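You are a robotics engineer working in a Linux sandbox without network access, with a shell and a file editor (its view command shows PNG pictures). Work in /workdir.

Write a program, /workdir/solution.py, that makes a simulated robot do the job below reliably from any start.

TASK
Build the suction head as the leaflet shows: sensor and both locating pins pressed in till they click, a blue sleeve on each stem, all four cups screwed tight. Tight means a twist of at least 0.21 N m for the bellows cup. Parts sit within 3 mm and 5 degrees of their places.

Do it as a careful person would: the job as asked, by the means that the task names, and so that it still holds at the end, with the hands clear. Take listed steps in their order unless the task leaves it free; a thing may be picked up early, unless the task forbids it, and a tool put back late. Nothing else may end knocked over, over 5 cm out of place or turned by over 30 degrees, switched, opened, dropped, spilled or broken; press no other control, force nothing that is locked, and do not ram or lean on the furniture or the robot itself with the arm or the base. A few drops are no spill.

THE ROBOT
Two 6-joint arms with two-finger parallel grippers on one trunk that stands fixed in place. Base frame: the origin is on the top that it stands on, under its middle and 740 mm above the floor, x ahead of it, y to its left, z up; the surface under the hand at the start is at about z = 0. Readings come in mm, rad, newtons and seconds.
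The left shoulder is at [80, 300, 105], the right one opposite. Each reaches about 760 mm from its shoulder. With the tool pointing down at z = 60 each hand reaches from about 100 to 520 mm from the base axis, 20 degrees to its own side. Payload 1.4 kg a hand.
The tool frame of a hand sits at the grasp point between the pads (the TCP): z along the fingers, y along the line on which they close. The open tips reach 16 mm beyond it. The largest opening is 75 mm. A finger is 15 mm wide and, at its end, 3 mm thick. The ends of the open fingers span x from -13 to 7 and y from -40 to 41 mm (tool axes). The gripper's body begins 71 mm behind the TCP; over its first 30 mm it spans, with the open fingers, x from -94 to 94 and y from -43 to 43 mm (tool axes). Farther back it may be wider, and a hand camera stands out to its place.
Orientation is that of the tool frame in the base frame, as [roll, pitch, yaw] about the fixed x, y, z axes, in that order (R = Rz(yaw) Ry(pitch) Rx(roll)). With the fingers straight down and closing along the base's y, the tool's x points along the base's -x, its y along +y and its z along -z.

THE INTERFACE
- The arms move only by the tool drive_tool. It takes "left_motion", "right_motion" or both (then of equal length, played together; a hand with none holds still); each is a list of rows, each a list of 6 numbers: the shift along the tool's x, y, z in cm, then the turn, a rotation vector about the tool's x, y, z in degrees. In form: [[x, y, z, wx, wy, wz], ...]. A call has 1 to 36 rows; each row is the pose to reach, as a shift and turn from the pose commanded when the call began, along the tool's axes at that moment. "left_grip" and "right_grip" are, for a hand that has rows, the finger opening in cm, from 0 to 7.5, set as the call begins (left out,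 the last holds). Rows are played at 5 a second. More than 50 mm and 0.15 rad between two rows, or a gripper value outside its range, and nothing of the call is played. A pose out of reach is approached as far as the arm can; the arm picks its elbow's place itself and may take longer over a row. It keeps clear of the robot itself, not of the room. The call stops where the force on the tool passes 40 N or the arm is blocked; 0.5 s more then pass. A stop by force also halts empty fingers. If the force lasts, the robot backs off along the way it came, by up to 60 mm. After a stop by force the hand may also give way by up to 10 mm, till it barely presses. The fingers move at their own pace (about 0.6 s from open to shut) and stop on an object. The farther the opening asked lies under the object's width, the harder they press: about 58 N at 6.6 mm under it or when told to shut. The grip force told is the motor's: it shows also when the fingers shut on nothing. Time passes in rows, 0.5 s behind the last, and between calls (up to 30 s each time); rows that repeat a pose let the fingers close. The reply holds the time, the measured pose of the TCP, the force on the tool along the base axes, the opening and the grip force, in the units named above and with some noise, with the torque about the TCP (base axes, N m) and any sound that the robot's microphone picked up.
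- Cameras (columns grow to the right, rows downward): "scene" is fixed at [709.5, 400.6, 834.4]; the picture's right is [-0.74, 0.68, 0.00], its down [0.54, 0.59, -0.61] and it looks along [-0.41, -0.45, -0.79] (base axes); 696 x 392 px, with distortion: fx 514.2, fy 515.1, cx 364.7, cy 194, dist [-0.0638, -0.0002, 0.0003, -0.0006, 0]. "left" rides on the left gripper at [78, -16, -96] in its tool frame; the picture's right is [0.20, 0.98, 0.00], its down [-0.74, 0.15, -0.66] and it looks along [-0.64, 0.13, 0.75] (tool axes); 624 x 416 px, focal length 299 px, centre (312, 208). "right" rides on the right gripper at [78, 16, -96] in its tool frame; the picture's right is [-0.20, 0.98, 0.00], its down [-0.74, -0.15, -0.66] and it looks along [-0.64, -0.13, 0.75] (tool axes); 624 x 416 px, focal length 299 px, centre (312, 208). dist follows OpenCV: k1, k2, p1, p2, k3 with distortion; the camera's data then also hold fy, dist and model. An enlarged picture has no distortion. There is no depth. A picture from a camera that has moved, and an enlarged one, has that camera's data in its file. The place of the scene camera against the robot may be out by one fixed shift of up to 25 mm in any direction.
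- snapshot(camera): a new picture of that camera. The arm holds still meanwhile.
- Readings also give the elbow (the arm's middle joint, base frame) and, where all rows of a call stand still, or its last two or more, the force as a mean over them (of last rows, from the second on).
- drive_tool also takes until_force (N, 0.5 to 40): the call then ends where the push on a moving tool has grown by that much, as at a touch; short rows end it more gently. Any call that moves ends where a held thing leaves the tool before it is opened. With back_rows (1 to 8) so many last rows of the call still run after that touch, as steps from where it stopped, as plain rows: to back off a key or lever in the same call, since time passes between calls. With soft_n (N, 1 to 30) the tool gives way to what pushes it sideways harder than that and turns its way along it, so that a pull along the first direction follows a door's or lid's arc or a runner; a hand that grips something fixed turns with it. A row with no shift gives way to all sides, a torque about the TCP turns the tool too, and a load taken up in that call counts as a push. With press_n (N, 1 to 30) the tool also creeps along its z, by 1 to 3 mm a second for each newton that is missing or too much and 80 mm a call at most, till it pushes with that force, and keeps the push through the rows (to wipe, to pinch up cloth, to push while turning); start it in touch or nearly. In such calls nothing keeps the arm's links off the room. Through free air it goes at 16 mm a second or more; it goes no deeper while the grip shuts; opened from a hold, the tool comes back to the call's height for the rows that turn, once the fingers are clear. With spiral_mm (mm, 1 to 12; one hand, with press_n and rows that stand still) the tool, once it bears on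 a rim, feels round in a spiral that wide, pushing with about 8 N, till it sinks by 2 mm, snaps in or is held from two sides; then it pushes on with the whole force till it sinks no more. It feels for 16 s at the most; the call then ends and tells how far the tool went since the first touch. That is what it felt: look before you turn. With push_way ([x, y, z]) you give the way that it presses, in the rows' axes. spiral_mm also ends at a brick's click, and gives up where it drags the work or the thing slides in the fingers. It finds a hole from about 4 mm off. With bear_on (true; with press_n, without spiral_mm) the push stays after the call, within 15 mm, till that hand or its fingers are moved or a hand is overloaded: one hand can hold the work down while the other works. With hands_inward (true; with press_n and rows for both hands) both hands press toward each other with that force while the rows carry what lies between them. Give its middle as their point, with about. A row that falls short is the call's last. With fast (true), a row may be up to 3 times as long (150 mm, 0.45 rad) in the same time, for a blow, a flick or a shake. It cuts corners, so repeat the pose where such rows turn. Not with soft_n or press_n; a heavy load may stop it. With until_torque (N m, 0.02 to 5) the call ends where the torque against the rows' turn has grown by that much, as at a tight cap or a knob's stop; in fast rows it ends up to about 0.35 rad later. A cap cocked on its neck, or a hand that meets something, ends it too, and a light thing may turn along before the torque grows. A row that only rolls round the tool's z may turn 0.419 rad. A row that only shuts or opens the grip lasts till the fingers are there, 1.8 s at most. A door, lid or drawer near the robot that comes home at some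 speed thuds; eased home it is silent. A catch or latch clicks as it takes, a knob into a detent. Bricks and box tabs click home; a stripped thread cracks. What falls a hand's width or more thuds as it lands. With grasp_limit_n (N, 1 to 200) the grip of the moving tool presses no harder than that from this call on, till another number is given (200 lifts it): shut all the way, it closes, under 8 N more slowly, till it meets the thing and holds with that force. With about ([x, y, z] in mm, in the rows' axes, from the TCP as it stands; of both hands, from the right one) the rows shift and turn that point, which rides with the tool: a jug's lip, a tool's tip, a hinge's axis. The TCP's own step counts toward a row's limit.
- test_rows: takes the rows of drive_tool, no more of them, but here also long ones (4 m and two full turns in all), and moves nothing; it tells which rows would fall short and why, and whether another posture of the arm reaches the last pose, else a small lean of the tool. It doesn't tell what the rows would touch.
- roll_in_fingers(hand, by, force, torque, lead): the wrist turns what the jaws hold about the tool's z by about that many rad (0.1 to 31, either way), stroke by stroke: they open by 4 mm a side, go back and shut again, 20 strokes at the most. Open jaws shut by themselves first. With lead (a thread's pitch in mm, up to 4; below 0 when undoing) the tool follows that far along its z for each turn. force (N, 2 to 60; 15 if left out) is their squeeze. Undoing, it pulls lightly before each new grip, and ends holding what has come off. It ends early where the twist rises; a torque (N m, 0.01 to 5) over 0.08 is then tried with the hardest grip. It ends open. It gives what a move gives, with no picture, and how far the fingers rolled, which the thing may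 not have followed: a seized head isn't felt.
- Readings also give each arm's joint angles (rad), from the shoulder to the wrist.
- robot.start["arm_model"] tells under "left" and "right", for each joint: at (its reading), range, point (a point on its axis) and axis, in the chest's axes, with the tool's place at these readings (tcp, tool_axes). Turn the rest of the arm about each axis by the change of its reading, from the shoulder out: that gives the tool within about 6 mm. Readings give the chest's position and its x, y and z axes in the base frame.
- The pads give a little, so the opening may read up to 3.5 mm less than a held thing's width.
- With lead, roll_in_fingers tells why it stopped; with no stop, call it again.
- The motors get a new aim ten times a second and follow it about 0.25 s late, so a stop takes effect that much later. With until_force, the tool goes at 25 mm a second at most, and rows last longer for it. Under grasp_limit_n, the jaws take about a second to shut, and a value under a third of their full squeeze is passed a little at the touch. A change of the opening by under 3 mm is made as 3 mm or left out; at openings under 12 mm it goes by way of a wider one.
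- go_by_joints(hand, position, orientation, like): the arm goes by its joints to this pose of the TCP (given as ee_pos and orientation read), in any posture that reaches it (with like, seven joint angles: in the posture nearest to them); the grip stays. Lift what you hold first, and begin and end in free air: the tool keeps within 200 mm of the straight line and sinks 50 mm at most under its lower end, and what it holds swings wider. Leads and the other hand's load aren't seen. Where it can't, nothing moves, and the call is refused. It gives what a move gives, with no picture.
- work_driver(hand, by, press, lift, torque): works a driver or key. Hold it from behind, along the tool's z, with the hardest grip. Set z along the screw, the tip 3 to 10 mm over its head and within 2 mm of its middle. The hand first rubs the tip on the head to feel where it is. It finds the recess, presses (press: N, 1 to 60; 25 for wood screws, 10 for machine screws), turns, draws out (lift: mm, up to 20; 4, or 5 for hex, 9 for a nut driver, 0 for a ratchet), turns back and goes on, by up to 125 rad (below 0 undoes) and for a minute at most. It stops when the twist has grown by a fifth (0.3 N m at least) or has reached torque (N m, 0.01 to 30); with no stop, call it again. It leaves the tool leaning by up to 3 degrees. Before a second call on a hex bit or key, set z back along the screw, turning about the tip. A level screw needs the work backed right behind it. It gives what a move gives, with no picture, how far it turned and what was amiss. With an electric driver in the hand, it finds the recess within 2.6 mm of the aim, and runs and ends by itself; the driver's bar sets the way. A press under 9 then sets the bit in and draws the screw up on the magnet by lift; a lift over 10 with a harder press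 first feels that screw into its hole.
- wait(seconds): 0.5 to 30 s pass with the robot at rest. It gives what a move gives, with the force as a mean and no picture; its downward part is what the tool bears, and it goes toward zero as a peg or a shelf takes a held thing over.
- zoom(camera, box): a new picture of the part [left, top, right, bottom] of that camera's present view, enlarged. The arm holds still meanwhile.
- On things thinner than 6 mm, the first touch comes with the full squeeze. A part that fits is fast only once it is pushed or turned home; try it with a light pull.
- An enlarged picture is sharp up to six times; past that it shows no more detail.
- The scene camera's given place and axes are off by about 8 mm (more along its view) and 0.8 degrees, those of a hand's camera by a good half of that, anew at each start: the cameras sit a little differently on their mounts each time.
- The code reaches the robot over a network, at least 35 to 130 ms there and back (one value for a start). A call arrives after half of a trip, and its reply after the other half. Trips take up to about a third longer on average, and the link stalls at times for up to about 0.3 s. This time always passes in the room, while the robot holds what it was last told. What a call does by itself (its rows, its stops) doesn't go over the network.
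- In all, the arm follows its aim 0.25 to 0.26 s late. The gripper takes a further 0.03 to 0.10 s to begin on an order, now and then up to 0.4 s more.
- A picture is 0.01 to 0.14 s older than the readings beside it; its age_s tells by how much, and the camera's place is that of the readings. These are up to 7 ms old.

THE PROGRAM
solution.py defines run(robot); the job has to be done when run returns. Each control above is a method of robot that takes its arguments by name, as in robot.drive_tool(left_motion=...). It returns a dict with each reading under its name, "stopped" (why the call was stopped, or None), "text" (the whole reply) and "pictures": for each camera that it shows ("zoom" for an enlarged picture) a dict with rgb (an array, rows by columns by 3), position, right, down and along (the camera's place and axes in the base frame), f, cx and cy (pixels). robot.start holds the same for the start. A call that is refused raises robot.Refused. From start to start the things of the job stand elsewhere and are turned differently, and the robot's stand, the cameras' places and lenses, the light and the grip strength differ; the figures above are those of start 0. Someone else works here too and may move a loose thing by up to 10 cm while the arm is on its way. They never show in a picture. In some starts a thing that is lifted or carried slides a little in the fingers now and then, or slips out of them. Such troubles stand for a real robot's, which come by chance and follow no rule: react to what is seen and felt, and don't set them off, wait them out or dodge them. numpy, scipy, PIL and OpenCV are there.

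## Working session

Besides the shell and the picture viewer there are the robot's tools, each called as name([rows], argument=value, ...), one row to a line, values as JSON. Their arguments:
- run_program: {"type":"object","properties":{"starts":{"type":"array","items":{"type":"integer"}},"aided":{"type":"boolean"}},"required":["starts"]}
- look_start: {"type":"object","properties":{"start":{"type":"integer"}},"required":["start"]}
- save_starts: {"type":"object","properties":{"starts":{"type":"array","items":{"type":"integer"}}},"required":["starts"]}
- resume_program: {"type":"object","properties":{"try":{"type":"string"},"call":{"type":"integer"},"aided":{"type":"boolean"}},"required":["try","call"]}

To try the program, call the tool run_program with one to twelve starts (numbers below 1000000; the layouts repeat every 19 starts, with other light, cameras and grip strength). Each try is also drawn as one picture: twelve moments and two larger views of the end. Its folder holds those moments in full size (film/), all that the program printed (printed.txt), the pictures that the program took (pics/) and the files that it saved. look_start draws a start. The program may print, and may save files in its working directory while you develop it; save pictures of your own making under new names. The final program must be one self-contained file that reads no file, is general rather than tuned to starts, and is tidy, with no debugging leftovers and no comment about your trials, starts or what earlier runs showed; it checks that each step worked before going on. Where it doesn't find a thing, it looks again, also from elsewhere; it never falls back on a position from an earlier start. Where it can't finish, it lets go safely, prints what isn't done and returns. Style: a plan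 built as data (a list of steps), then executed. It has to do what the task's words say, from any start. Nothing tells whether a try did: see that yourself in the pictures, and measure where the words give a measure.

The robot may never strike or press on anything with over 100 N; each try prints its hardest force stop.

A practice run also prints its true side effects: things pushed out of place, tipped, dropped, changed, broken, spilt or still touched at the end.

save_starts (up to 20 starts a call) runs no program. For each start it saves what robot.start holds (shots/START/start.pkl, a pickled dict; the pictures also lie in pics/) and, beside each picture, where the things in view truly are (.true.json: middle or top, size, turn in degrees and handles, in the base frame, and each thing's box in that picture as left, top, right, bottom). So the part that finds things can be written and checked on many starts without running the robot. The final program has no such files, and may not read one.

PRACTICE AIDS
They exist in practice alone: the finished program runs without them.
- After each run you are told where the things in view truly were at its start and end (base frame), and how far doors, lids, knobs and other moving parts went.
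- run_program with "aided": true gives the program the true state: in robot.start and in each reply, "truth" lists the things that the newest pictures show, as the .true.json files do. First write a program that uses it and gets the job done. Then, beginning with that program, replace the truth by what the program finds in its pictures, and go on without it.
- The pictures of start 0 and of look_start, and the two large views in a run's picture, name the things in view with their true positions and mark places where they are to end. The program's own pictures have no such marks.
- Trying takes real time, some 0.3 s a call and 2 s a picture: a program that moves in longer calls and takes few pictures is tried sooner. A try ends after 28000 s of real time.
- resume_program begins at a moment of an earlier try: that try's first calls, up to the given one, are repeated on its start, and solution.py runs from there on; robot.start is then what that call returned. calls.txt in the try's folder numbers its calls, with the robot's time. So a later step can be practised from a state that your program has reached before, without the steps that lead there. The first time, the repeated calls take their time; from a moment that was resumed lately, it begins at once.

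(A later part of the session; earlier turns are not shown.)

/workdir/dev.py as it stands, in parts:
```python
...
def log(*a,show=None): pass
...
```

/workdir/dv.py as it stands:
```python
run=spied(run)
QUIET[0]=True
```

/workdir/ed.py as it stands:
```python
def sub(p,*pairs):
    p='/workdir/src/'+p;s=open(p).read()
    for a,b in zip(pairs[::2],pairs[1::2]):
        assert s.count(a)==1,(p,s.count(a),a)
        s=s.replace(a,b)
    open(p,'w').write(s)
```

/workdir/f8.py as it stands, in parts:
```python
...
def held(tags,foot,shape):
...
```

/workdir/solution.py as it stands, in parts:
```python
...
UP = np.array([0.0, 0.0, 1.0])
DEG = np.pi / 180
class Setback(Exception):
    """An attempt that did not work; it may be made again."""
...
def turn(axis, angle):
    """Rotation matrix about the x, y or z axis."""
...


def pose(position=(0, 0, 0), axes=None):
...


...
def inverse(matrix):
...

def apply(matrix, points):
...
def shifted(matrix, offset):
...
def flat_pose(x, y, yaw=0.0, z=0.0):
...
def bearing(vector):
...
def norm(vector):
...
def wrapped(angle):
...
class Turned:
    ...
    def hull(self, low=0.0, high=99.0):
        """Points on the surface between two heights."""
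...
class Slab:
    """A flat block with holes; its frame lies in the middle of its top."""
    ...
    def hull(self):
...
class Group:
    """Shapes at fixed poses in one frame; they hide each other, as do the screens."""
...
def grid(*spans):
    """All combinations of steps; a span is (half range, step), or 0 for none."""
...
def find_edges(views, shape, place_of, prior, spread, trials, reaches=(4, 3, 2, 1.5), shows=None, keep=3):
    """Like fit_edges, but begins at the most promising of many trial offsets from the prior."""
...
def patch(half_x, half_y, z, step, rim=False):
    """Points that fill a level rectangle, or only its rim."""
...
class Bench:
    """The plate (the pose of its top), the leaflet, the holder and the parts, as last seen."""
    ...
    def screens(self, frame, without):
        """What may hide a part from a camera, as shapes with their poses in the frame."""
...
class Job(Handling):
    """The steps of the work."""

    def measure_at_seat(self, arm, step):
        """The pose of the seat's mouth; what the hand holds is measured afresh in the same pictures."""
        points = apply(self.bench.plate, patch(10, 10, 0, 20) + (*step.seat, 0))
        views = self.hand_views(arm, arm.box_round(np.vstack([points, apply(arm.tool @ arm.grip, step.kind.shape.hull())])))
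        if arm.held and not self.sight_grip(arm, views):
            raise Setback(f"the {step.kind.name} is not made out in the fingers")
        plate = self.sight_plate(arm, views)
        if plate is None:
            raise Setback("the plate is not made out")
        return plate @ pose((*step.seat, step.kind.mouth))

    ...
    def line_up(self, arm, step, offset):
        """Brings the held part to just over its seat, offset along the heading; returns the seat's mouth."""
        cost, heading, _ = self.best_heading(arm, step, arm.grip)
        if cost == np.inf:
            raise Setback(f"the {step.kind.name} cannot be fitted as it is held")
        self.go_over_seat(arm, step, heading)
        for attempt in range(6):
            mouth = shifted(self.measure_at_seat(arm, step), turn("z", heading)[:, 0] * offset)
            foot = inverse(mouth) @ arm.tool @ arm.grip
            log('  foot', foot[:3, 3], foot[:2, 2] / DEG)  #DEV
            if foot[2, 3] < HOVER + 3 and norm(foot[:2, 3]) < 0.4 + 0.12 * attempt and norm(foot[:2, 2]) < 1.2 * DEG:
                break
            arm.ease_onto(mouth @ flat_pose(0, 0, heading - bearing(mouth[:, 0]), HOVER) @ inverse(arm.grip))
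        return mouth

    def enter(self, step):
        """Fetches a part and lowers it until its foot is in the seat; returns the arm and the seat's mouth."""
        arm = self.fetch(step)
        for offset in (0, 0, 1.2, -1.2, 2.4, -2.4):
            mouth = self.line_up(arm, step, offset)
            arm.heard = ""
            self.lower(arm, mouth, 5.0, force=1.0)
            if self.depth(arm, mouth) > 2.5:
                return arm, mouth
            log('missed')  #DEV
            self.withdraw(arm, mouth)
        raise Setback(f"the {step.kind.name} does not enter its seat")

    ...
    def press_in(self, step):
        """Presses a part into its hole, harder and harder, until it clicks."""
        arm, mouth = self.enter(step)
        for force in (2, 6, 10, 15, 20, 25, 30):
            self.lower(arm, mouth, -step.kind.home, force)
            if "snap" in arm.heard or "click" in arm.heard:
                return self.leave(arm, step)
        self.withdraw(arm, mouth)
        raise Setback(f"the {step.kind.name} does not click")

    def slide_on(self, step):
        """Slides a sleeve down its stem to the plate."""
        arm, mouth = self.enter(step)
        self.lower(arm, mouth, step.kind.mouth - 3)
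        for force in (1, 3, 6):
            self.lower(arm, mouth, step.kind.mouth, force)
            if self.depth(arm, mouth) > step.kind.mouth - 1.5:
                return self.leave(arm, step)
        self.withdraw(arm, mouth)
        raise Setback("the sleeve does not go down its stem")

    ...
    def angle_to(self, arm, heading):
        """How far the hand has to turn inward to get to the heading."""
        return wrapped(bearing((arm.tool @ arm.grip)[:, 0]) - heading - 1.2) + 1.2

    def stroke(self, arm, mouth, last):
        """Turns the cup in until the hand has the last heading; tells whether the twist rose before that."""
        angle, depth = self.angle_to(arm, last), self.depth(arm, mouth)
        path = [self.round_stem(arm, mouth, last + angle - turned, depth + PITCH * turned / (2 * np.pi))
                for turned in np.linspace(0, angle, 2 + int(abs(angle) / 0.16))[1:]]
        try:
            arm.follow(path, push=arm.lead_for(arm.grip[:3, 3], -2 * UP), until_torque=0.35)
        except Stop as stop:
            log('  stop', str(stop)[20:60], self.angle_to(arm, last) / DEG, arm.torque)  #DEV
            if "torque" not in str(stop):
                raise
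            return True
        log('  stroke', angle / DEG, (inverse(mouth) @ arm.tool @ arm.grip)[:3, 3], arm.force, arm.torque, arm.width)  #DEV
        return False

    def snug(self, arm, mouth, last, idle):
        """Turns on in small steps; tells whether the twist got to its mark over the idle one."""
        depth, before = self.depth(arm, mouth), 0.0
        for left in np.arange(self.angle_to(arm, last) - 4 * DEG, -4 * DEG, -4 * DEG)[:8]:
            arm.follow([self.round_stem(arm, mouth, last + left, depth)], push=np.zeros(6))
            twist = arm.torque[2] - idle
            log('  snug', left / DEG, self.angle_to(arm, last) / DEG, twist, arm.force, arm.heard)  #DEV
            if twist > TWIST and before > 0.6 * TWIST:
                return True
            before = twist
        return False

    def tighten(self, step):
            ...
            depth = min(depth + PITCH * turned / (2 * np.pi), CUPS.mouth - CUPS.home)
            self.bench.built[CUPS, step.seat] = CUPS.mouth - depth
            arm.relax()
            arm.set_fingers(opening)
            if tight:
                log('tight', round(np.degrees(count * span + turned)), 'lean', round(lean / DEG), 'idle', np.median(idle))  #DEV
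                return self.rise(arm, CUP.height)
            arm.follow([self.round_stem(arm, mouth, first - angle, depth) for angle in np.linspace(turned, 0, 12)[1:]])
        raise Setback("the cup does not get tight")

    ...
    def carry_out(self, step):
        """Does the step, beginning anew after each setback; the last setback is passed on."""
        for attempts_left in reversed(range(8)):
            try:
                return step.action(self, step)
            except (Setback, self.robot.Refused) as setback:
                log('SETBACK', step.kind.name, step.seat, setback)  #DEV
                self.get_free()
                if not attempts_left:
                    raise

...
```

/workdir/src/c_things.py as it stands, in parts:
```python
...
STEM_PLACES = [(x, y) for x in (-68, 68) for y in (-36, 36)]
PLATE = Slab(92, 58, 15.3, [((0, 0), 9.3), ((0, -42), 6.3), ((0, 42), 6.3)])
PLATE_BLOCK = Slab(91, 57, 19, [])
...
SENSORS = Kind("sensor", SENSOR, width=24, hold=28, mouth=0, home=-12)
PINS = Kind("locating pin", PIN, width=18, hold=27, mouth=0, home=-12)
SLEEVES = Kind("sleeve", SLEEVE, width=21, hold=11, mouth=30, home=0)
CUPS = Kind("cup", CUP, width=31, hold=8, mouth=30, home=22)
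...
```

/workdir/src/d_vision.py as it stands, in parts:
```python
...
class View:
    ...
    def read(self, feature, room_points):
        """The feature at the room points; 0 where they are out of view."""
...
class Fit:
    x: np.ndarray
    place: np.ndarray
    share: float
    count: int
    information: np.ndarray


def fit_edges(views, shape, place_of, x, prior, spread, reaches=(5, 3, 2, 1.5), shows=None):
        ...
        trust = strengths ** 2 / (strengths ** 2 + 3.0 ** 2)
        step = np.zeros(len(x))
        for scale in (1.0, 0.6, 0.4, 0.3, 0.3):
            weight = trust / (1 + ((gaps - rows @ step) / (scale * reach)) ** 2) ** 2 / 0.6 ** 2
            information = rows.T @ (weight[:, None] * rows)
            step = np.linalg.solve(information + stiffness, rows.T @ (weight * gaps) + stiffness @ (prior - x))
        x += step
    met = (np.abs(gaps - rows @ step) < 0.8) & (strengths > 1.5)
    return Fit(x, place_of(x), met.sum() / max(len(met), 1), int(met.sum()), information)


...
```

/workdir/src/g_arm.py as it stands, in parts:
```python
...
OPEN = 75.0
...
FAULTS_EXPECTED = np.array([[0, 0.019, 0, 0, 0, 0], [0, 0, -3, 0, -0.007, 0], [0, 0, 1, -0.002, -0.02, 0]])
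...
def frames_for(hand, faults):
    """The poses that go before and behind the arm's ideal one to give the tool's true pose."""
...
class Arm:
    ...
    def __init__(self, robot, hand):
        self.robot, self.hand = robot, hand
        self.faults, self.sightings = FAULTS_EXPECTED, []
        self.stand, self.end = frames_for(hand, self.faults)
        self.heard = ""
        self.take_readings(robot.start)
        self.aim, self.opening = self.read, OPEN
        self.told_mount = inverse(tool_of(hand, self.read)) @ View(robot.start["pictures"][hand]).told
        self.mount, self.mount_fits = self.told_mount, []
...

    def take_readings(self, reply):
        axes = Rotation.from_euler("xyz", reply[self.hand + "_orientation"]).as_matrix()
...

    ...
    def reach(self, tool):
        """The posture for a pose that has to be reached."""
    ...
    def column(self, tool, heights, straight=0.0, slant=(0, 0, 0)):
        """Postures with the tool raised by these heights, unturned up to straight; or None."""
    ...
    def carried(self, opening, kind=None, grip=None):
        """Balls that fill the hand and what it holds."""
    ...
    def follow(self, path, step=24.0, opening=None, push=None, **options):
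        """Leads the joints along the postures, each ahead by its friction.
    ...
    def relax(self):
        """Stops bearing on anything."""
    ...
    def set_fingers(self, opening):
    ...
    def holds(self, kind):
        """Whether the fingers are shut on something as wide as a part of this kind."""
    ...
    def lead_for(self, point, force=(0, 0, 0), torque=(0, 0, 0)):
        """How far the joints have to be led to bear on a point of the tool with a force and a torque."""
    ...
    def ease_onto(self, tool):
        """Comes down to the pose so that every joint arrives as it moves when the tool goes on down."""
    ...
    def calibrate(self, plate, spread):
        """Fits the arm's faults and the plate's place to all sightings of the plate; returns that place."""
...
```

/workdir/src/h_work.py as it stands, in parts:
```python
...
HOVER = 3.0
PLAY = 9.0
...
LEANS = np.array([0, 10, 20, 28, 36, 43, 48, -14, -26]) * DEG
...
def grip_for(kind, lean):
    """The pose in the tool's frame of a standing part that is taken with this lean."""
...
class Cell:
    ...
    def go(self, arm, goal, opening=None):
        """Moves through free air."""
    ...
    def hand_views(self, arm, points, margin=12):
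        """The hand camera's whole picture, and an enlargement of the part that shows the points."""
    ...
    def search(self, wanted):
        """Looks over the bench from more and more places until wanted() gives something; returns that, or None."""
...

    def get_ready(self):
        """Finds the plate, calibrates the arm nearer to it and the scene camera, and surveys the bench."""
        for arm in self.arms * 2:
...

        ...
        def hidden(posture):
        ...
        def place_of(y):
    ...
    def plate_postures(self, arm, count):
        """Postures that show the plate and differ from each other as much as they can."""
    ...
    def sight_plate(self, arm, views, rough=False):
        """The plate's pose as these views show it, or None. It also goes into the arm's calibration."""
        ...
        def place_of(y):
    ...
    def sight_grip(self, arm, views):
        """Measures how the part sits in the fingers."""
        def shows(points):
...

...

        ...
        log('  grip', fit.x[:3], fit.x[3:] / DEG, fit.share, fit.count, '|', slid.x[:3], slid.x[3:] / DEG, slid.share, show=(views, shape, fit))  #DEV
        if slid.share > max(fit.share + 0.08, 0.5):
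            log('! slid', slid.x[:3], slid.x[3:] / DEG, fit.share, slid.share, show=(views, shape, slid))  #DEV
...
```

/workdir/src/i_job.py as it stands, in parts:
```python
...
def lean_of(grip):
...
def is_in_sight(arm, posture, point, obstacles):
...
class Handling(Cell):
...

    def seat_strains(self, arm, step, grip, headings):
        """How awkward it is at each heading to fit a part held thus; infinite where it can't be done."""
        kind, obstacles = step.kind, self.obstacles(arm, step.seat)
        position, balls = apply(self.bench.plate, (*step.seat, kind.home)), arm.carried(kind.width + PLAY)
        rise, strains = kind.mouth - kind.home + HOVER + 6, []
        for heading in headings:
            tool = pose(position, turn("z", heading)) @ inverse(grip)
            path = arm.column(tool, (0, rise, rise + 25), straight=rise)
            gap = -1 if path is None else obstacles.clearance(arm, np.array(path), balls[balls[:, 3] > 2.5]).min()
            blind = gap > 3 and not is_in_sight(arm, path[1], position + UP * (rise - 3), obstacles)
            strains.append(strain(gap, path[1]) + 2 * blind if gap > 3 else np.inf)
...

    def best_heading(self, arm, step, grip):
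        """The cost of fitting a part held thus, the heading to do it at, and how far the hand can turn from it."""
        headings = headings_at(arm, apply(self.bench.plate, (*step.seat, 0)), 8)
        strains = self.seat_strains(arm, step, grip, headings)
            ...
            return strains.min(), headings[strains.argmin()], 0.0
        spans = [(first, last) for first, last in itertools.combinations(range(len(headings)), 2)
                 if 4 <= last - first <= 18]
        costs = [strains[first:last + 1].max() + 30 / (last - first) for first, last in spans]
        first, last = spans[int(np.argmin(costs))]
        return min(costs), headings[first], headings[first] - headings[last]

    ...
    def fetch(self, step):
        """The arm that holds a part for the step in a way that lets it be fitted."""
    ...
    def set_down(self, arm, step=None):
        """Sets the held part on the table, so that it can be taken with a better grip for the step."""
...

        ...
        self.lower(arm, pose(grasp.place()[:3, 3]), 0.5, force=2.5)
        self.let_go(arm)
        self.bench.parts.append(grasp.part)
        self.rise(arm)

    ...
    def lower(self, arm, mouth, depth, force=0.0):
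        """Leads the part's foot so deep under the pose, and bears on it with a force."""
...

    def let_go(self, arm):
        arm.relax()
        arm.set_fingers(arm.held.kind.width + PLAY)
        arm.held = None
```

```bash
cd /workdir && cat > src/j_fit.py <<'EOF'


# ---------------------------------------------------------------- fitting parts

PITCH = 1.25
TWIST = 0.47
ATTEMPTS = 10


class Job(Handling):
    """The steps of the work."""

    def seat_of(self, step, height=0.0, plate=None):
        """The pose of a part whose foot is on the step's seat, so high over the plate."""
        return (self.bench.plate if plate is None else plate) @ pose((*step.seat, height))

    def measure_at_seat(self, arm, step):
        """The pose of the seat's mouth; what the hand holds is measured afresh in the same pictures."""
        points = apply(self.seat_of(step), patch(10, 10, 0, 20))
        views = self.hand_views(arm, np.vstack([points, apply(arm.tool @ arm.grip, step.kind.shape.hull())]))
        if arm.held and not self.sight_grip(arm, views):
            raise Setback(f"the {step.kind.name} is not made out in the fingers")
        return self.seat_of(step, step.kind.mouth, self.sight_plate(arm, views))

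    def height_on_seat(self, arm, step, expected):
        """How high over the plate the hand camera shows the foot of the step's part, or None."""
        def tried(height):
            place = self.seat_of(step, height, plate)
            shape = Group([(kind.shape, np.eye(4))], self.bench.screens(place, ()))
            fit = find_edges(views[::-1], shape, lambda x: inverse(views[0].camera) @ place @ pose(x), np.zeros(3),
                             np.array([0.5, 0.5, 3]), grid(0, 0, (2.5, 0.5)), (3, 2, 1.5), keep=1)
            log('  on seat', height, fit.x, fit.share, fit.count, show=(views, shape, fit) if height == expected else None)  #DEV
            return fit.share * (fit.count > 30), height + fit.x[2]

        kind = step.kind
        views = self.hand_views(arm, np.vstack([apply(self.seat_of(step, height), kind.shape.hull())
                                                for height in (kind.home, kind.mouth)]))
        plate = self.sight_plate(arm, views)
        share, height = tried(expected)
        if share < 0.7:
            share, height = max(tried(height) for height in np.arange(kind.home, kind.mouth + 1, 4))
        return height if share > 0.5 else None

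    def inspect(self, step):
        """Looks whether the step's part is on its seat, from elsewhere too if need be; returns its height or None."""
        arm, built = self.busy, self.bench.built
        for posture in [None] + self.plate_postures(arm, 4):
            if posture is not None:
                self.go(arm, posture, OPEN)
            expected = built.pop(step.key)
            height = self.height_on_seat(arm, step, expected)
            built[step.key] = expected if height is None else max(height, step.kind.home)
            if height is not None:
                return height
        del built[step.key]
        self.look_for_fallen(step.kind)
        return None

    def check(self, step):
        height = self.inspect(step)
        log('checked', step.kind.name, height and height - step.kind.home)  #DEV
        if height is None or height > step.kind.home + 2:
            raise Setback(f"the {step.kind.name} is not home on its seat")
        self.bench.built[step.key] = step.kind.home

    def line_up(self, arm, step, offset):
        """Brings the held part to just over its seat, offset along the heading; returns the seat's mouth."""
        cost, heading, _ = self.best_heading(arm, step, arm.grip)
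        if cost == np.inf:
            raise Setback(f"the {step.kind.name} cannot be fitted as it is held")
        self.go(arm, self.seat_path(arm, step, arm.grip, heading)[-1])
        for attempt in range(6):
            mouth = shifted(self.measure_at_seat(arm, step), turn("z", heading)[:, 0] * offset)
            foot = inverse(mouth) @ arm.tool @ arm.grip
            log('  foot', foot[:3, 3], foot[:2, 2] / DEG)  #DEV
            if 0 < foot[2, 3] < HOVER + 3 and norm(foot[:2, 3]) < 0.4 + 0.12 * attempt and norm(foot[:2, 2]) < 1.2 * DEG:
                break
            arm.ease_onto(self.tool_at(arm, mouth, heading, -HOVER))
        return mouth

    def tool_at(self, arm, mouth, heading, depth):
        """The tool's pose when it holds a part at this heading and so deep in the seat."""
        return mouth @ flat_pose(0, 0, heading - bearing(mouth[:, 0]), -depth) @ inverse(arm.grip)

    def enter(self, step):
        """Fetches a part and lowers it until its foot is in the seat; returns the arm and the seat's mouth."""
        arm = self.fetch(step)
        for offset in (0, 0, 1.2, -1.2, 2.4, -2.4):
            mouth = self.line_up(arm, step, offset)
            arm.heard = ""
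            self.lower(arm, mouth, 5.0, force=1.0)
            if self.depth(arm, mouth) > 2.5:
                return arm, mouth
            log('! missed', step.kind.name)  #DEV
            self.withdraw(arm, mouth)
        raise Setback(f"the {step.kind.name} does not enter its seat")

    def come_round(self, step):
        """Lowers open fingers round the part on the step's seat.

        Returns the arm, the seat's mouth, the hand's heading and how far the hand can turn from it.
        """
        kind = step.kind
        ways = [(self.best_heading(arm, step, grip_for(kind, lean), 4), arm, lean) for arm in self.arms for lean in LEANS]
        (cost, heading, span), arm, lean = min(ways, key=lambda w: w[0][0] + 10 * abs(w[2]) + 4 * (not w[1].sightings))
        if cost == np.inf:
            raise Setback(f"no hand can get round the {kind.name} on its seat")
        self.calibrate(arm)
        arm.grip, arm.heard = grip_for(kind, lean), ""
        self.go(arm, self.seat_path(arm, step, arm.grip, heading)[-1], kind.width + PLAY)
        mouth = self.measure_at_seat(arm, step)
        arm.ease_onto(self.tool_at(arm, mouth, heading, -HOVER - 6))
        arm.ease_onto(self.tool_at(arm, mouth, heading, kind.mouth - self.bench.built[step.key]))
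        return arm, mouth, heading, span

    def grip_on_seat(self, arm, step):
        arm.set_fingers(0)
        if not arm.holds(step.kind):
            raise Setback(f"the fingers did not close on the {step.kind.name}")

    def hold_in_seat(self, step):
        """Gets a part into its seat, or takes hold of the one that is there; returns the arm and the seat's mouth."""
        if step.key not in self.bench.built:
            return self.enter(step)
        arm, mouth, _, _ = self.come_round(step)
        self.grip_on_seat(arm, step)
        return arm, mouth

    def withdraw(self, arm, mouth):
        self.lower(arm, mouth, -8.0)
        arm.relax()

    def leave(self, arm, step, mouth):
        """Lets go of the part on its seat and lifts the fingers off it."""
        kind = step.kind
        self.bench.built[step.key] = np.clip(kind.mouth - self.depth(arm, mouth), kind.home, kind.mouth)
        self.let_go(arm, kind)
        self.rise(arm, kind.shape.height - kind.hold + 12)

    def press_in(self, step):
        """Presses a part into its hole, harder and harder, until it clicks."""
        arm, mouth = self.hold_in_seat(step)
        for force in (2, 6, 10, 15, 20, 25, 30):
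            self.lower(arm, mouth, -step.kind.home, force)
            if "snap" in arm.heard or "click" in arm.heard:
                break
        else:
            if arm.held and self.depth(arm, mouth) < -step.kind.home - 1:
                self.withdraw(arm, mouth)
                raise Setback(f"the {step.kind.name} does not click")
        self.leave(arm, step, mouth)
        self.check(step)

    def slide_on(self, step):
        """Slides a sleeve down its stem to the plate."""
        if self.bench.built.get(step.key, np.inf) > step.kind.home + 2:
            arm, mouth = self.hold_in_seat(step)
            self.lower(arm, mouth, step.kind.mouth - 3)
            for force in (1, 3, 6):
                self.lower(arm, mouth, step.kind.mouth, force)
                if self.depth(arm, mouth) > step.kind.mouth - 1.5:
                    break
            if arm.held and self.depth(arm, mouth) < 6:
                self.withdraw(arm, mouth)
                raise Setback("the sleeve does not go down its stem")
            self.leave(arm, step, mouth)
        self.check(step)

    def screw_on(self, step):
        """Sets a cup on its stem with a first turn, takes it anew and screws it tight."""
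        if step.key not in self.bench.built:
            arm, mouth = self.enter(step)
            _, heading, span = self.best_heading(arm, step, arm.grip)
            if span:
                self.stroke(arm, mouth, heading - span)
            self.leave(arm, step, mouth)
        self.tighten(step)
        self.check(step)

    def angle_to(self, arm, heading):
        """How far the hand has to turn inward to get to the heading."""
        return wrapped(bearing((arm.tool @ arm.grip)[:, 0]) - heading - 1.2) + 1.2

    def stroke(self, arm, mouth, last):
        """Turns the cup in until the hand has the last heading; tells whether the twist rose before that."""
        angle, depth = self.angle_to(arm, last), self.depth(arm, mouth)
        path = [arm.reach(self.tool_at(arm, mouth, last + angle - turned, depth + PITCH * turned / (2 * np.pi)))
                for turned in np.linspace(0, angle, 2 + int(abs(angle) / 0.16))[1:]]
        try:
            arm.follow(path, push=arm.lead_for(arm.grip[:3, 3], -2 * UP), until_torque=0.35)
        except Stop as stop:
            log('  stop', str(stop)[20:60], self.angle_to(arm, last) / DEG, arm.torque)  #DEV
            if "torque" not in str(stop):
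                raise
            return True
        log('  stroke', angle / DEG, (inverse(mouth) @ arm.tool @ arm.grip)[:3, 3], arm.force, arm.torque, arm.width)  #DEV
        return False

    def snug(self, arm, mouth, last, idle):
        """Turns on in small steps; tells whether the twist got to its mark over the idle one."""
        depth, before = self.depth(arm, mouth), 0.0
        for left in np.arange(self.angle_to(arm, last) - 4 * DEG, -4 * DEG, -4 * DEG)[:8]:
            arm.follow([arm.reach(self.tool_at(arm, mouth, last + left, depth))], push=np.zeros(6))
            twist = arm.torque[2] - idle
            log('  snug', left / DEG, self.angle_to(arm, last) / DEG, twist, arm.force, arm.heard)  #DEV
            if twist > TWIST and before > 0.6 * TWIST:
                return True
            before = twist
        return False

    def tighten(self, step):
        """Screws the cup that stands on its stem home, stroke by stroke, and twists it tight."""
        arm, mouth, first, span = self.come_round(step)
        depth, idle = CUPS.mouth - self.bench.built[step.key], [0.05]
        for count in range(int(6 * 2 * np.pi / span)):
            self.grip_on_seat(arm, step)
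            if self.stroke(arm, mouth, first - span):
                if self.snug(arm, mouth, first - span, np.clip(np.median(idle), 0, 0.2)):
                    log('tight', round(np.degrees((count + 1) * span - self.angle_to(arm, first - span))), 'lean', round(lean_of(arm.grip) / DEG), 'idle', np.median(idle))  #DEV
                    return self.leave(arm, step, mouth)
            else:
                idle.append(arm.torque[2])
            turned = span - self.angle_to(arm, first - span)
            depth = min(depth + PITCH * turned / (2 * np.pi), CUPS.mouth - CUPS.home)
            self.let_go(arm, CUPS)
            arm.follow([arm.reach(self.tool_at(arm, mouth, first - angle, depth))
                        for angle in np.linspace(turned, 0, 12)[1:]])
        raise Setback("the cup does not get tight")

    # -- going on after a setback

    def get_free(self, step):
        """Leaves a part that is in its seat there, opens fingers that carry nothing, and lifts the hand.

        Tells whether a part has been lost on the way.
        """
        arm, lost = self.busy, False
        arm.relax()
        if arm.held:
            foot = (inverse(self.seat_of(step, step.kind.mouth)) @ arm.tool @ arm.grip)[:3, 3]
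            lost = arm.is_empty and norm(foot[:2]) > 12
            log('lost' if arm.is_empty else '  held', arm.width, foot, arm.heard)  #DEV
            if lost:
                arm.held = None
            elif arm.is_empty or norm(foot[:2]) < 4 and foot[2] < -2.5:
                self.leave(arm, step, self.seat_of(step, step.kind.mouth))
        if not arm.held and arm.opening == 0:
            self.let_go(arm, step.kind)
        self.rise(arm, 20)
        return lost

    def recover(self, step, attempt):
        """Frees the hand and finds out what has become of the step's part; a stubborn one is taken anew."""
        if self.busy is None:
            return
        if self.get_free(step):
            self.look_for_fallen(step.kind)
        elif step.key in self.bench.built:
            self.inspect(step)
        elif self.busy.held and attempt % 3 == 0:
            self.set_down(self.busy)

    def carry_out(self, step):
        """Does the step, beginning anew after each setback; the last setback is passed on."""
        for attempt in range(ATTEMPTS):
            try:
                if attempt:
                    self.recover(step, attempt)
                return step.action(self, step)
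            except (Setback, self.robot.Refused) as setback:
                log('SETBACK', step.kind and step.kind.name, step.seat, setback)  #DEV
                if attempt == ATTEMPTS - 1:
                    raise

    def finish(self, unfinished=None):
        """Sets down what is still held from an unfinished step and takes the hand out of the way."""
        if self.busy is not None:
            if unfinished:
                self.get_free(unfinished)
            if self.busy.held:
                self.set_down(self.busy)
            self.go(self.busy, self.homes[self.busy], OPEN)

    def prepare(self, step):
        """Begins with a fresh look at the bench."""
        self.bench, self.scene_fault = Bench(), np.eye(4)
        for arm in self.arms:
            arm.forget_calibration()
        self.get_ready()
        log('plate', self.bench.plate[:3, 3], bearing(self.bench.plate[:, 0]) / DEG, len(self.bench.parts))  #DEV
EOF
cat > src/k_run.py <<'EOF'


# ---------------------------------------------------------------- the plan

@dataclass(frozen=True)
class Step:
    """What to do, with which kind of part, and where on the plate."""
    words: str
    action: object
    kind: Kind = None
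    seat: tuple = None

    @property
    def key(self):
        return self.kind, self.seat


PLAN = ([Step("find the plate and the parts", Job.prepare),
         Step("press the sensor in", Job.press_in, SENSORS, (0, 0))]
        + [Step(f"press locating pin {n} in", Job.press_in, PINS, seat) for n, seat in enumerate(PIN_PLACES, 1)]
        + [Step(f"slide sleeve {n} on", Job.slide_on, SLEEVES, seat) for n, seat in enumerate(STEM_PLACES, 1)]
        + [Step(f"screw cup {n} tight", Job.screw_on, CUPS, seat) for n, seat in enumerate(STEM_PLACES, 1)])


def run(robot):
    job, undone = Job(robot), list(PLAN)
    try:
        while undone:
            job.carry_out(undone[0])
            undone.pop(0)
    except (Setback, robot.Refused) as setback:
        print(f"Stopped: {setback}. Not done: {', '.join(step.words for step in undone)}.")
    for _ in range(3):
        try:
            job.finish(*undone[:1])
            break
        except (Setback, robot.Refused) as setback:
            print(f"The hand is not clear yet: {setback}.")
    if not undone:
        print("The suction head is built.")
EOF
python - <<'EOF'
import ed
ed.sub('c_things.py','''PLATE = Slab(92, 58, 15.3, [((0, 0), 9.3), ((0, -42), 6.3), ((0, 42), 6.3)])''','''PIN_PLACES = [(0, -42), (0, 42)]
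PLATE = Slab(92, 58, 15.3, [((0, 0), 9.3)] + [(seat, 6.3) for seat in PIN_PLACES])''')
ed.sub('g_arm.py','''        self.faults, self.sightings = FAULTS_EXPECTED, []
        self.stand, self.end = frames_for(hand, self.faults)
        self.heard = ""
''','''        self.forget_calibration()
        self.heard = ""
''','''    def take_readings(self, reply):''','''    def forget_calibration(self):
        self.faults, self.sightings = FAULTS_EXPECTED, []
        self.stand, self.end = frames_for(self.hand, self.faults)

    def take_readings(self, reply):''')
ed.sub('h_work.py','''    def get_ready(self):''','''    def look_for_fallen(self, kind):
        self.bench.fallen.append(kind)
        self.search(lambda: kind not in self.bench.fallen)

    def get_ready(self):''')
ed.sub('i_job.py','''    def seat_strains(self, arm, step, grip, headings):''','''    def seat_path(self, arm, step, grip, heading):
        """Postures with a part held thus at home, over its seat, and well clear of it; or None."""
        kind = step.kind
        tool = pose(apply(self.bench.plate, (*step.seat, kind.home)), turn("z", heading)) @ inverse(grip)
        rise = kind.mouth - kind.home + HOVER + 6
        return arm.column(tool, (0, rise, rise + 22), straight=rise)

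    def seat_strains(self, arm, step, grip, headings):''',
'''        position, balls = apply(self.bench.plate, (*step.seat, kind.home)), arm.carried(kind.width + PLAY)
        rise, strains = kind.mouth - kind.home + HOVER + 6, []
        for heading in headings:
            tool = pose(position, turn("z", heading)) @ inverse(grip)
            path = arm.column(tool, (0, rise, rise + 25), straight=rise)
''','''        foot = apply(self.bench.plate, (*step.seat, kind.mouth + HOVER + 3))
        balls, strains = arm.carried(kind.width + PLAY), []
        for heading in headings:
            path = self.seat_path(arm, step, grip, heading)
''','''is_in_sight(arm, path[1], position + UP * (rise - 3), obstacles)''','''is_in_sight(arm, path[1], foot, obstacles)''',
'''    def best_heading(self, arm, step, grip):
        """The cost of fitting a part held thus, the heading to do it at, and how far the hand can turn from it."""
''','''    def best_heading(self, arm, step, grip, least_steps=0):
        """The cost of fitting a part held thus, the heading to do it at, and how far the hand can turn from it."""
''','''        spans = [(first, last) for first, last in itertools.combinations(range(len(headings)), 2)
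                 if 4 <= last - first <= 18]
        costs = [strains[first:last + 1].max() + 30 / (last - first) for first, last in spans]
''','''        spans = [(first, last) for first, last in itertools.product(range(len(headings)), repeat=2)
                 if least_steps <= last - first <= 18]
        costs = [strains[first:last + 1].max() + 30 / max(last - first, 3) for first, last in spans]
''','''        self.let_go(arm)
''','''        self.let_go(arm, grasp.part.kind)
''','''    def let_go(self, arm):
        arm.relax()
        arm.set_fingers(arm.held.kind.width + PLAY)
''','''    def let_go(self, arm, kind):
        arm.relax()
        arm.set_fingers(kind.width + PLAY)
''')
EOF
python build.py dv.py && python -m pyflakes solution.py; cat t3.py; cat dev.py replay.py
```

```text
from dev import *
from maps import things
import time,types
def world(s):
    d=pickle.load(open(f'shots/{s}/start.pkl','rb'));J=Job(types.SimpleNamespace(start=d));B=J.bench
    v=J.scene_view(d['pictures']['scene']);B.find_plate(v,Colours(v));T={(t['name'],tuple(np.round(np.array(t['centre'])/8))):t for t in things(s)+things(s+19)}.values();B.doubt=0
    for t in T:
        k={'spacer sleeve':SLEEVES,'bellows cup':CUPS}.get(t['name'])
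        if k and all(norm(p.place[:2,3]-t['centre'][:2])>15 for p in B.parts):B.parts.append(Part(k,flat_pose(*t['centre'][:2]),1))
    pins=[np.array(t['centre']) for t in T if t['name']=='locating pin'];sen=[np.array(t['centre']) for t in T if t['name']=='part sensor'][0]
    B.set_holder(flat_pose(*sen[:2],bearing(pins[0]-sen),20),1)
    e=[t for t in T if t['name']=='leaflet']
    if e: sh=np.r_[np.array(e[0]['centre'][:2])-B.leaflet[:2,3],0];B.leaflet=shifted(B.leaflet,sh);B.plate=shifted(B.plate,sh*.8)
    for a in J.arms:a.read=J.homes[a]
    main=min(J.arms,key=lambda a:norm(B.plate[:3,3]-BASES[a.hand]));main.sightings=[1]
    return J,B,main
if __name__=='__main__':
  for s in [int(a) for a in sys.argv[1:]] or range(19):
    J,B,main=world(s);o=[];t0=time.time()
    for st in PLAN:
        if st.action is Job.tighten: continue
        g=J.choices(st,[p for p in B.parts if p.kind is st.kind],J.arms)
        if not g:o.append('NONE')
        else:
            g=g[0];c,h,sp=J.best_heading(g.arm,st,g.grip);g.arm.sightings=[1]
            o.append(f"{g.arm.hand[0]}{np.arcsin(-g.grip[0,2])/DEG:.0f}:{g.cost:.0f}/{c:.0f}"+(f'({sp/DEG:.0f})' if sp else ''));B.parts.remove(g.part)
        B.built[st.kind,st.seat]=st.kind.home
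    print(s,' '.join(o),f'{time.time()-t0:.0f}s',flush=True)
import glob,pickle,json,sys
for f in sorted(glob.glob('/workdir/src/*.py')): exec(compile(open(f).read(),f,'exec'),globals())
from mont import mont
DUMP={}
def log(*a,show=None): pass
np.set_printoptions(precision=2, suppress=True, linewidth=200)
def load(run): return {e['tag']:e for e in pickle.load(open(f'/workdir/runs/{run}/log.pkl','rb'))}
def overlay(view,items,sc=2,gamma=.7,crop=None):
    im=cv2.resize((255*(view.rgb/255.)**gamma).astype(np.uint8),None,fx=sc,fy=sc,interpolation=cv2.INTER_CUBIC);allp=[]
    for shape,place in items:
        P,T=shape.edges(inverse(place)[:3,3]);px,n,ok=view.outline(place,P,T);allp.append(px[ok])
        for u,k in zip((px+.5)*sc-.5,ok):
            if abs(u).max()<5000: cv2.circle(im,(int(u[0]*16),int(u[1]*16)),10,(0,255,0) if k else (255,0,0),-1,cv2.LINE_AA,4)
    if crop:
        a=np.vstack(allp);c=((a.min(0)+a.max(0))/2*sc).astype(int) if len(a) else np.array([0,0]);im=cv2.getRectSubPix(im,(crop,crop),(float(c[0]),float(c[1])))
    return im
def tp(r,h): return pose(r[h+'_ee_pos'],Rotation.from_euler('xyz',r[h+'_orientation']).as_matrix())
def block(v,M,w):
    for hl in Fingers(w).hulls(): v.block(apply(v.camera@inverse(M),hl),2*v.f/299)
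def dimfit(items,D,make,free,iters=4,sc=.7):
    # items: dicts views, place_of, x, prior, spread, shows ; make(D)->shape ; finite differences need equal point counts, so use curve distance
    from scipy.spatial import cKDTree
    D=np.array(D,float);free=list(free)
    for it in range(iters):
        H=np.zeros((len(free),)*2);g=np.zeros(len(free));shares=[]
        for I in items:
            mk=I.get('make',make)
            f=fit_edges(I['views'],mk(D),I['place_of'],I['x'],I['prior'],I['spread'],(4,3,2) if it<2 else (2.5,2),I.get('shows'));I['x']=f.x;I['fit']=f;shares.append(f.share)
            eye=inverse(f.place)[:3,3];P,T=mk(D).edges(eye)
            if I.get('shows'): k=I['shows'](apply(f.place,P));P,T=P[k],T[k]
            dP=[]
            for j in free:
                D2=D.copy();D2[j]+=1e-3;Q,_=mk(D2).edges(eye);d,i=cKDTree(Q).query(P);dP.append(np.where(d[:,None]<.01,(Q[i]-P)/1e-3,0))
            A=[];b=[];w=[]
            for v in I['views']:
                px,n,ok=v.outline(f.place,P,T)
                if not ok.any():continue
                gap,st=v.nearest_edges(px[ok],n[ok],(4 if it<2 else 2)*(1.5 if v.f>400 else 1))
                Jx=np.einsum('ni,nik->nk',n[ok],jacobian(lambda y:v.pixels(apply(I['place_of'](y),P[ok])),f.x)[1])
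                Jd=np.stack([((v.pixels(apply(f.place,P[ok]+1e-3*d[ok]))-px[ok])*n[ok]).sum(1)/1e-3 for d in dP],1)
                A.append(np.c_[Jd,Jx]);b.append(gap);w.append(st**2/(st**2+9)/(1+(gap/(sc*(3 if it<2 else 1.3)))**2)**2/.36)
            A,b,w=np.vstack(A),np.concatenate(b),np.concatenate(w);n=len(free)
            HH=A.T@(w[:,None]*A);gg=A.T@(w*b);S=np.diag(1/np.square(I['spread']));HH[n:,n:]+=S;gg[n:]+=S@(I['prior']-f.x)
            K=HH[:n,n:]@np.linalg.inv(HH[n:,n:]);H+=HH[:n,:n]-K@HH[n:,:n];g+=gg[:n]-K@gg[n:]
        D[free]+=np.linalg.solve(H+np.eye(len(free)),g)
    print('dims',D,'sd',np.sqrt(np.diag(np.linalg.inv(H+np.eye(len(free))))),'shares',np.round(shares,2));return D
import pickle,sys,os,types,numpy as np
class Halt(BaseException): pass
def replay(run,upto):
    """state of the run's own program just before call upto+1; returns (namespace, job, records)"""
    st,rec=pickle.load(open(f'/workdir/runs/{run}/rec.pkl','rb'));G={'__name__':'sol'}
    exec(open(f'/workdir/runs/{run}/solution.py').read().split('\nimport time,pickle')[0],G);G['log']=lambda *a,**k:None;G['DUMP']={}
    box={}
    class R:
        start=st;n=0
        class Refused(Exception):pass
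        def __getattr__(s,name):
            def f(**k):
                if s.n>=upto: raise Halt
                assert rec[s.n][0]==name,(s.n,name,rec[s.n][0]);s.n+=1;return rec[s.n-1][2]
            return f
    J=G['Job'];i=J.__init__
    def init(s,r): box['job']=s;i(s,r)
    J.__init__=init
    try:G['run'](R())
    except Halt:pass
    np.set_printoptions(precision=2,suppress=True,linewidth=200)
    return G,box['job'],rec
python3.13: No module named pyflakes
```

```bash
cd /workdir && grep -n "information" src/*.py | cut -c1-140; python - <<'EOF'
import ed
ed.sub('d_vision.py','''    x: np.ndarray
    place: np.ndarray
    share: float
    count: int
    information: np.ndarray
''','''    """A shape's place, how many of its edge points the pictures show, and how many of these lie on an edge."""
    x: np.ndarray
    place: np.ndarray
    shown: int
    count: int

    @property
    def share(self):
        return self.count / max(self.shown, 1)
''','''    return Fit(x, place_of(x), met.sum() / max(len(met), 1), int(met.sum()), information)''','''    return Fit(x, place_of(x), len(met), int(met.sum()))''')
ed.sub('h_work.py','''        """Measures how the part sits in the fingers."""''','''        """Measures how the part sits in the fingers; tells whether it was made out or is merely hidden."""''',
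'''        if slid.share > max(fit.share + 0.08, 0.5):''','''        if fit.shown < 50:
            return True
        if slid.share > max(fit.share + 0.08, 0.5):''')
EOF
cat > lint.py <<'EOF'
import ast,sys,builtins,re,glob
src=''.join(open(f).read() for f in sorted(glob.glob('/workdir/src/*.py')))
src=''.join(l for l in src.splitlines(True) if '#DEV' not in l)
t=ast.parse(src)
defs=set();uses={}
for n in ast.walk(t):
    if isinstance(n,(ast.FunctionDef,ast.ClassDef)): defs.add(n.name)
    if isinstance(n,ast.Name):
        if isinstance(n.ctx,ast.Store): defs.add(n.id)
        else: uses[n.id]=uses.get(n.id,0)+1
    if isinstance(n,ast.Attribute):
        if isinstance(n.ctx,ast.Store): defs.add(n.attr)
        else: uses['.'+n.attr]=1
    if isinstance(n,ast.arg): defs.add(n.arg)
    if isinstance(n,ast.alias): defs.add((n.asname or n.name).split('.')[0])
    if isinstance(n,ast.ExceptHandler) and n.name: defs.add(n.name)
print('undefined',[u for u in uses if u[0]!='.' and u not in defs and not hasattr(builtins,u)])
print('unused',[d for d in defs if d not in uses and '.'+d not in uses and not d.startswith('_')])
own=[(n.value.id,n.attr) for n in ast.walk(t) if isinstance(n,ast.Attribute) and isinstance(n.value,ast.Name) and n.value.id in('self','arm','bench','view','part','grasp','step','kind','job','fit')]
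print('unknown attrs',sorted({o for o in own if o[1] not in defs}))
print('lines',src.count('\n'),'long',sum(len(l)>120 for l in src.splitlines()))
EOF
python lint.py; python build.py dv.py
```

```text
src/d_vision.py:139:    information: np.ndarray
src/d_vision.py:168:            information = rows.T @ (weight[:, None] * rows)
src/d_vision.py:169:            step = np.linalg.solve(information + stiffness, rows.T @ (weight * gaps) + stiffness @ (prior - x))
src/d_vision.py:172:    return Fit(x, place_of(x), met.sum() / max(len(met), 1), int(met.sum()), information)
undefined []
unused ['run']
unknown attrs []
lines 2191 long 10
```

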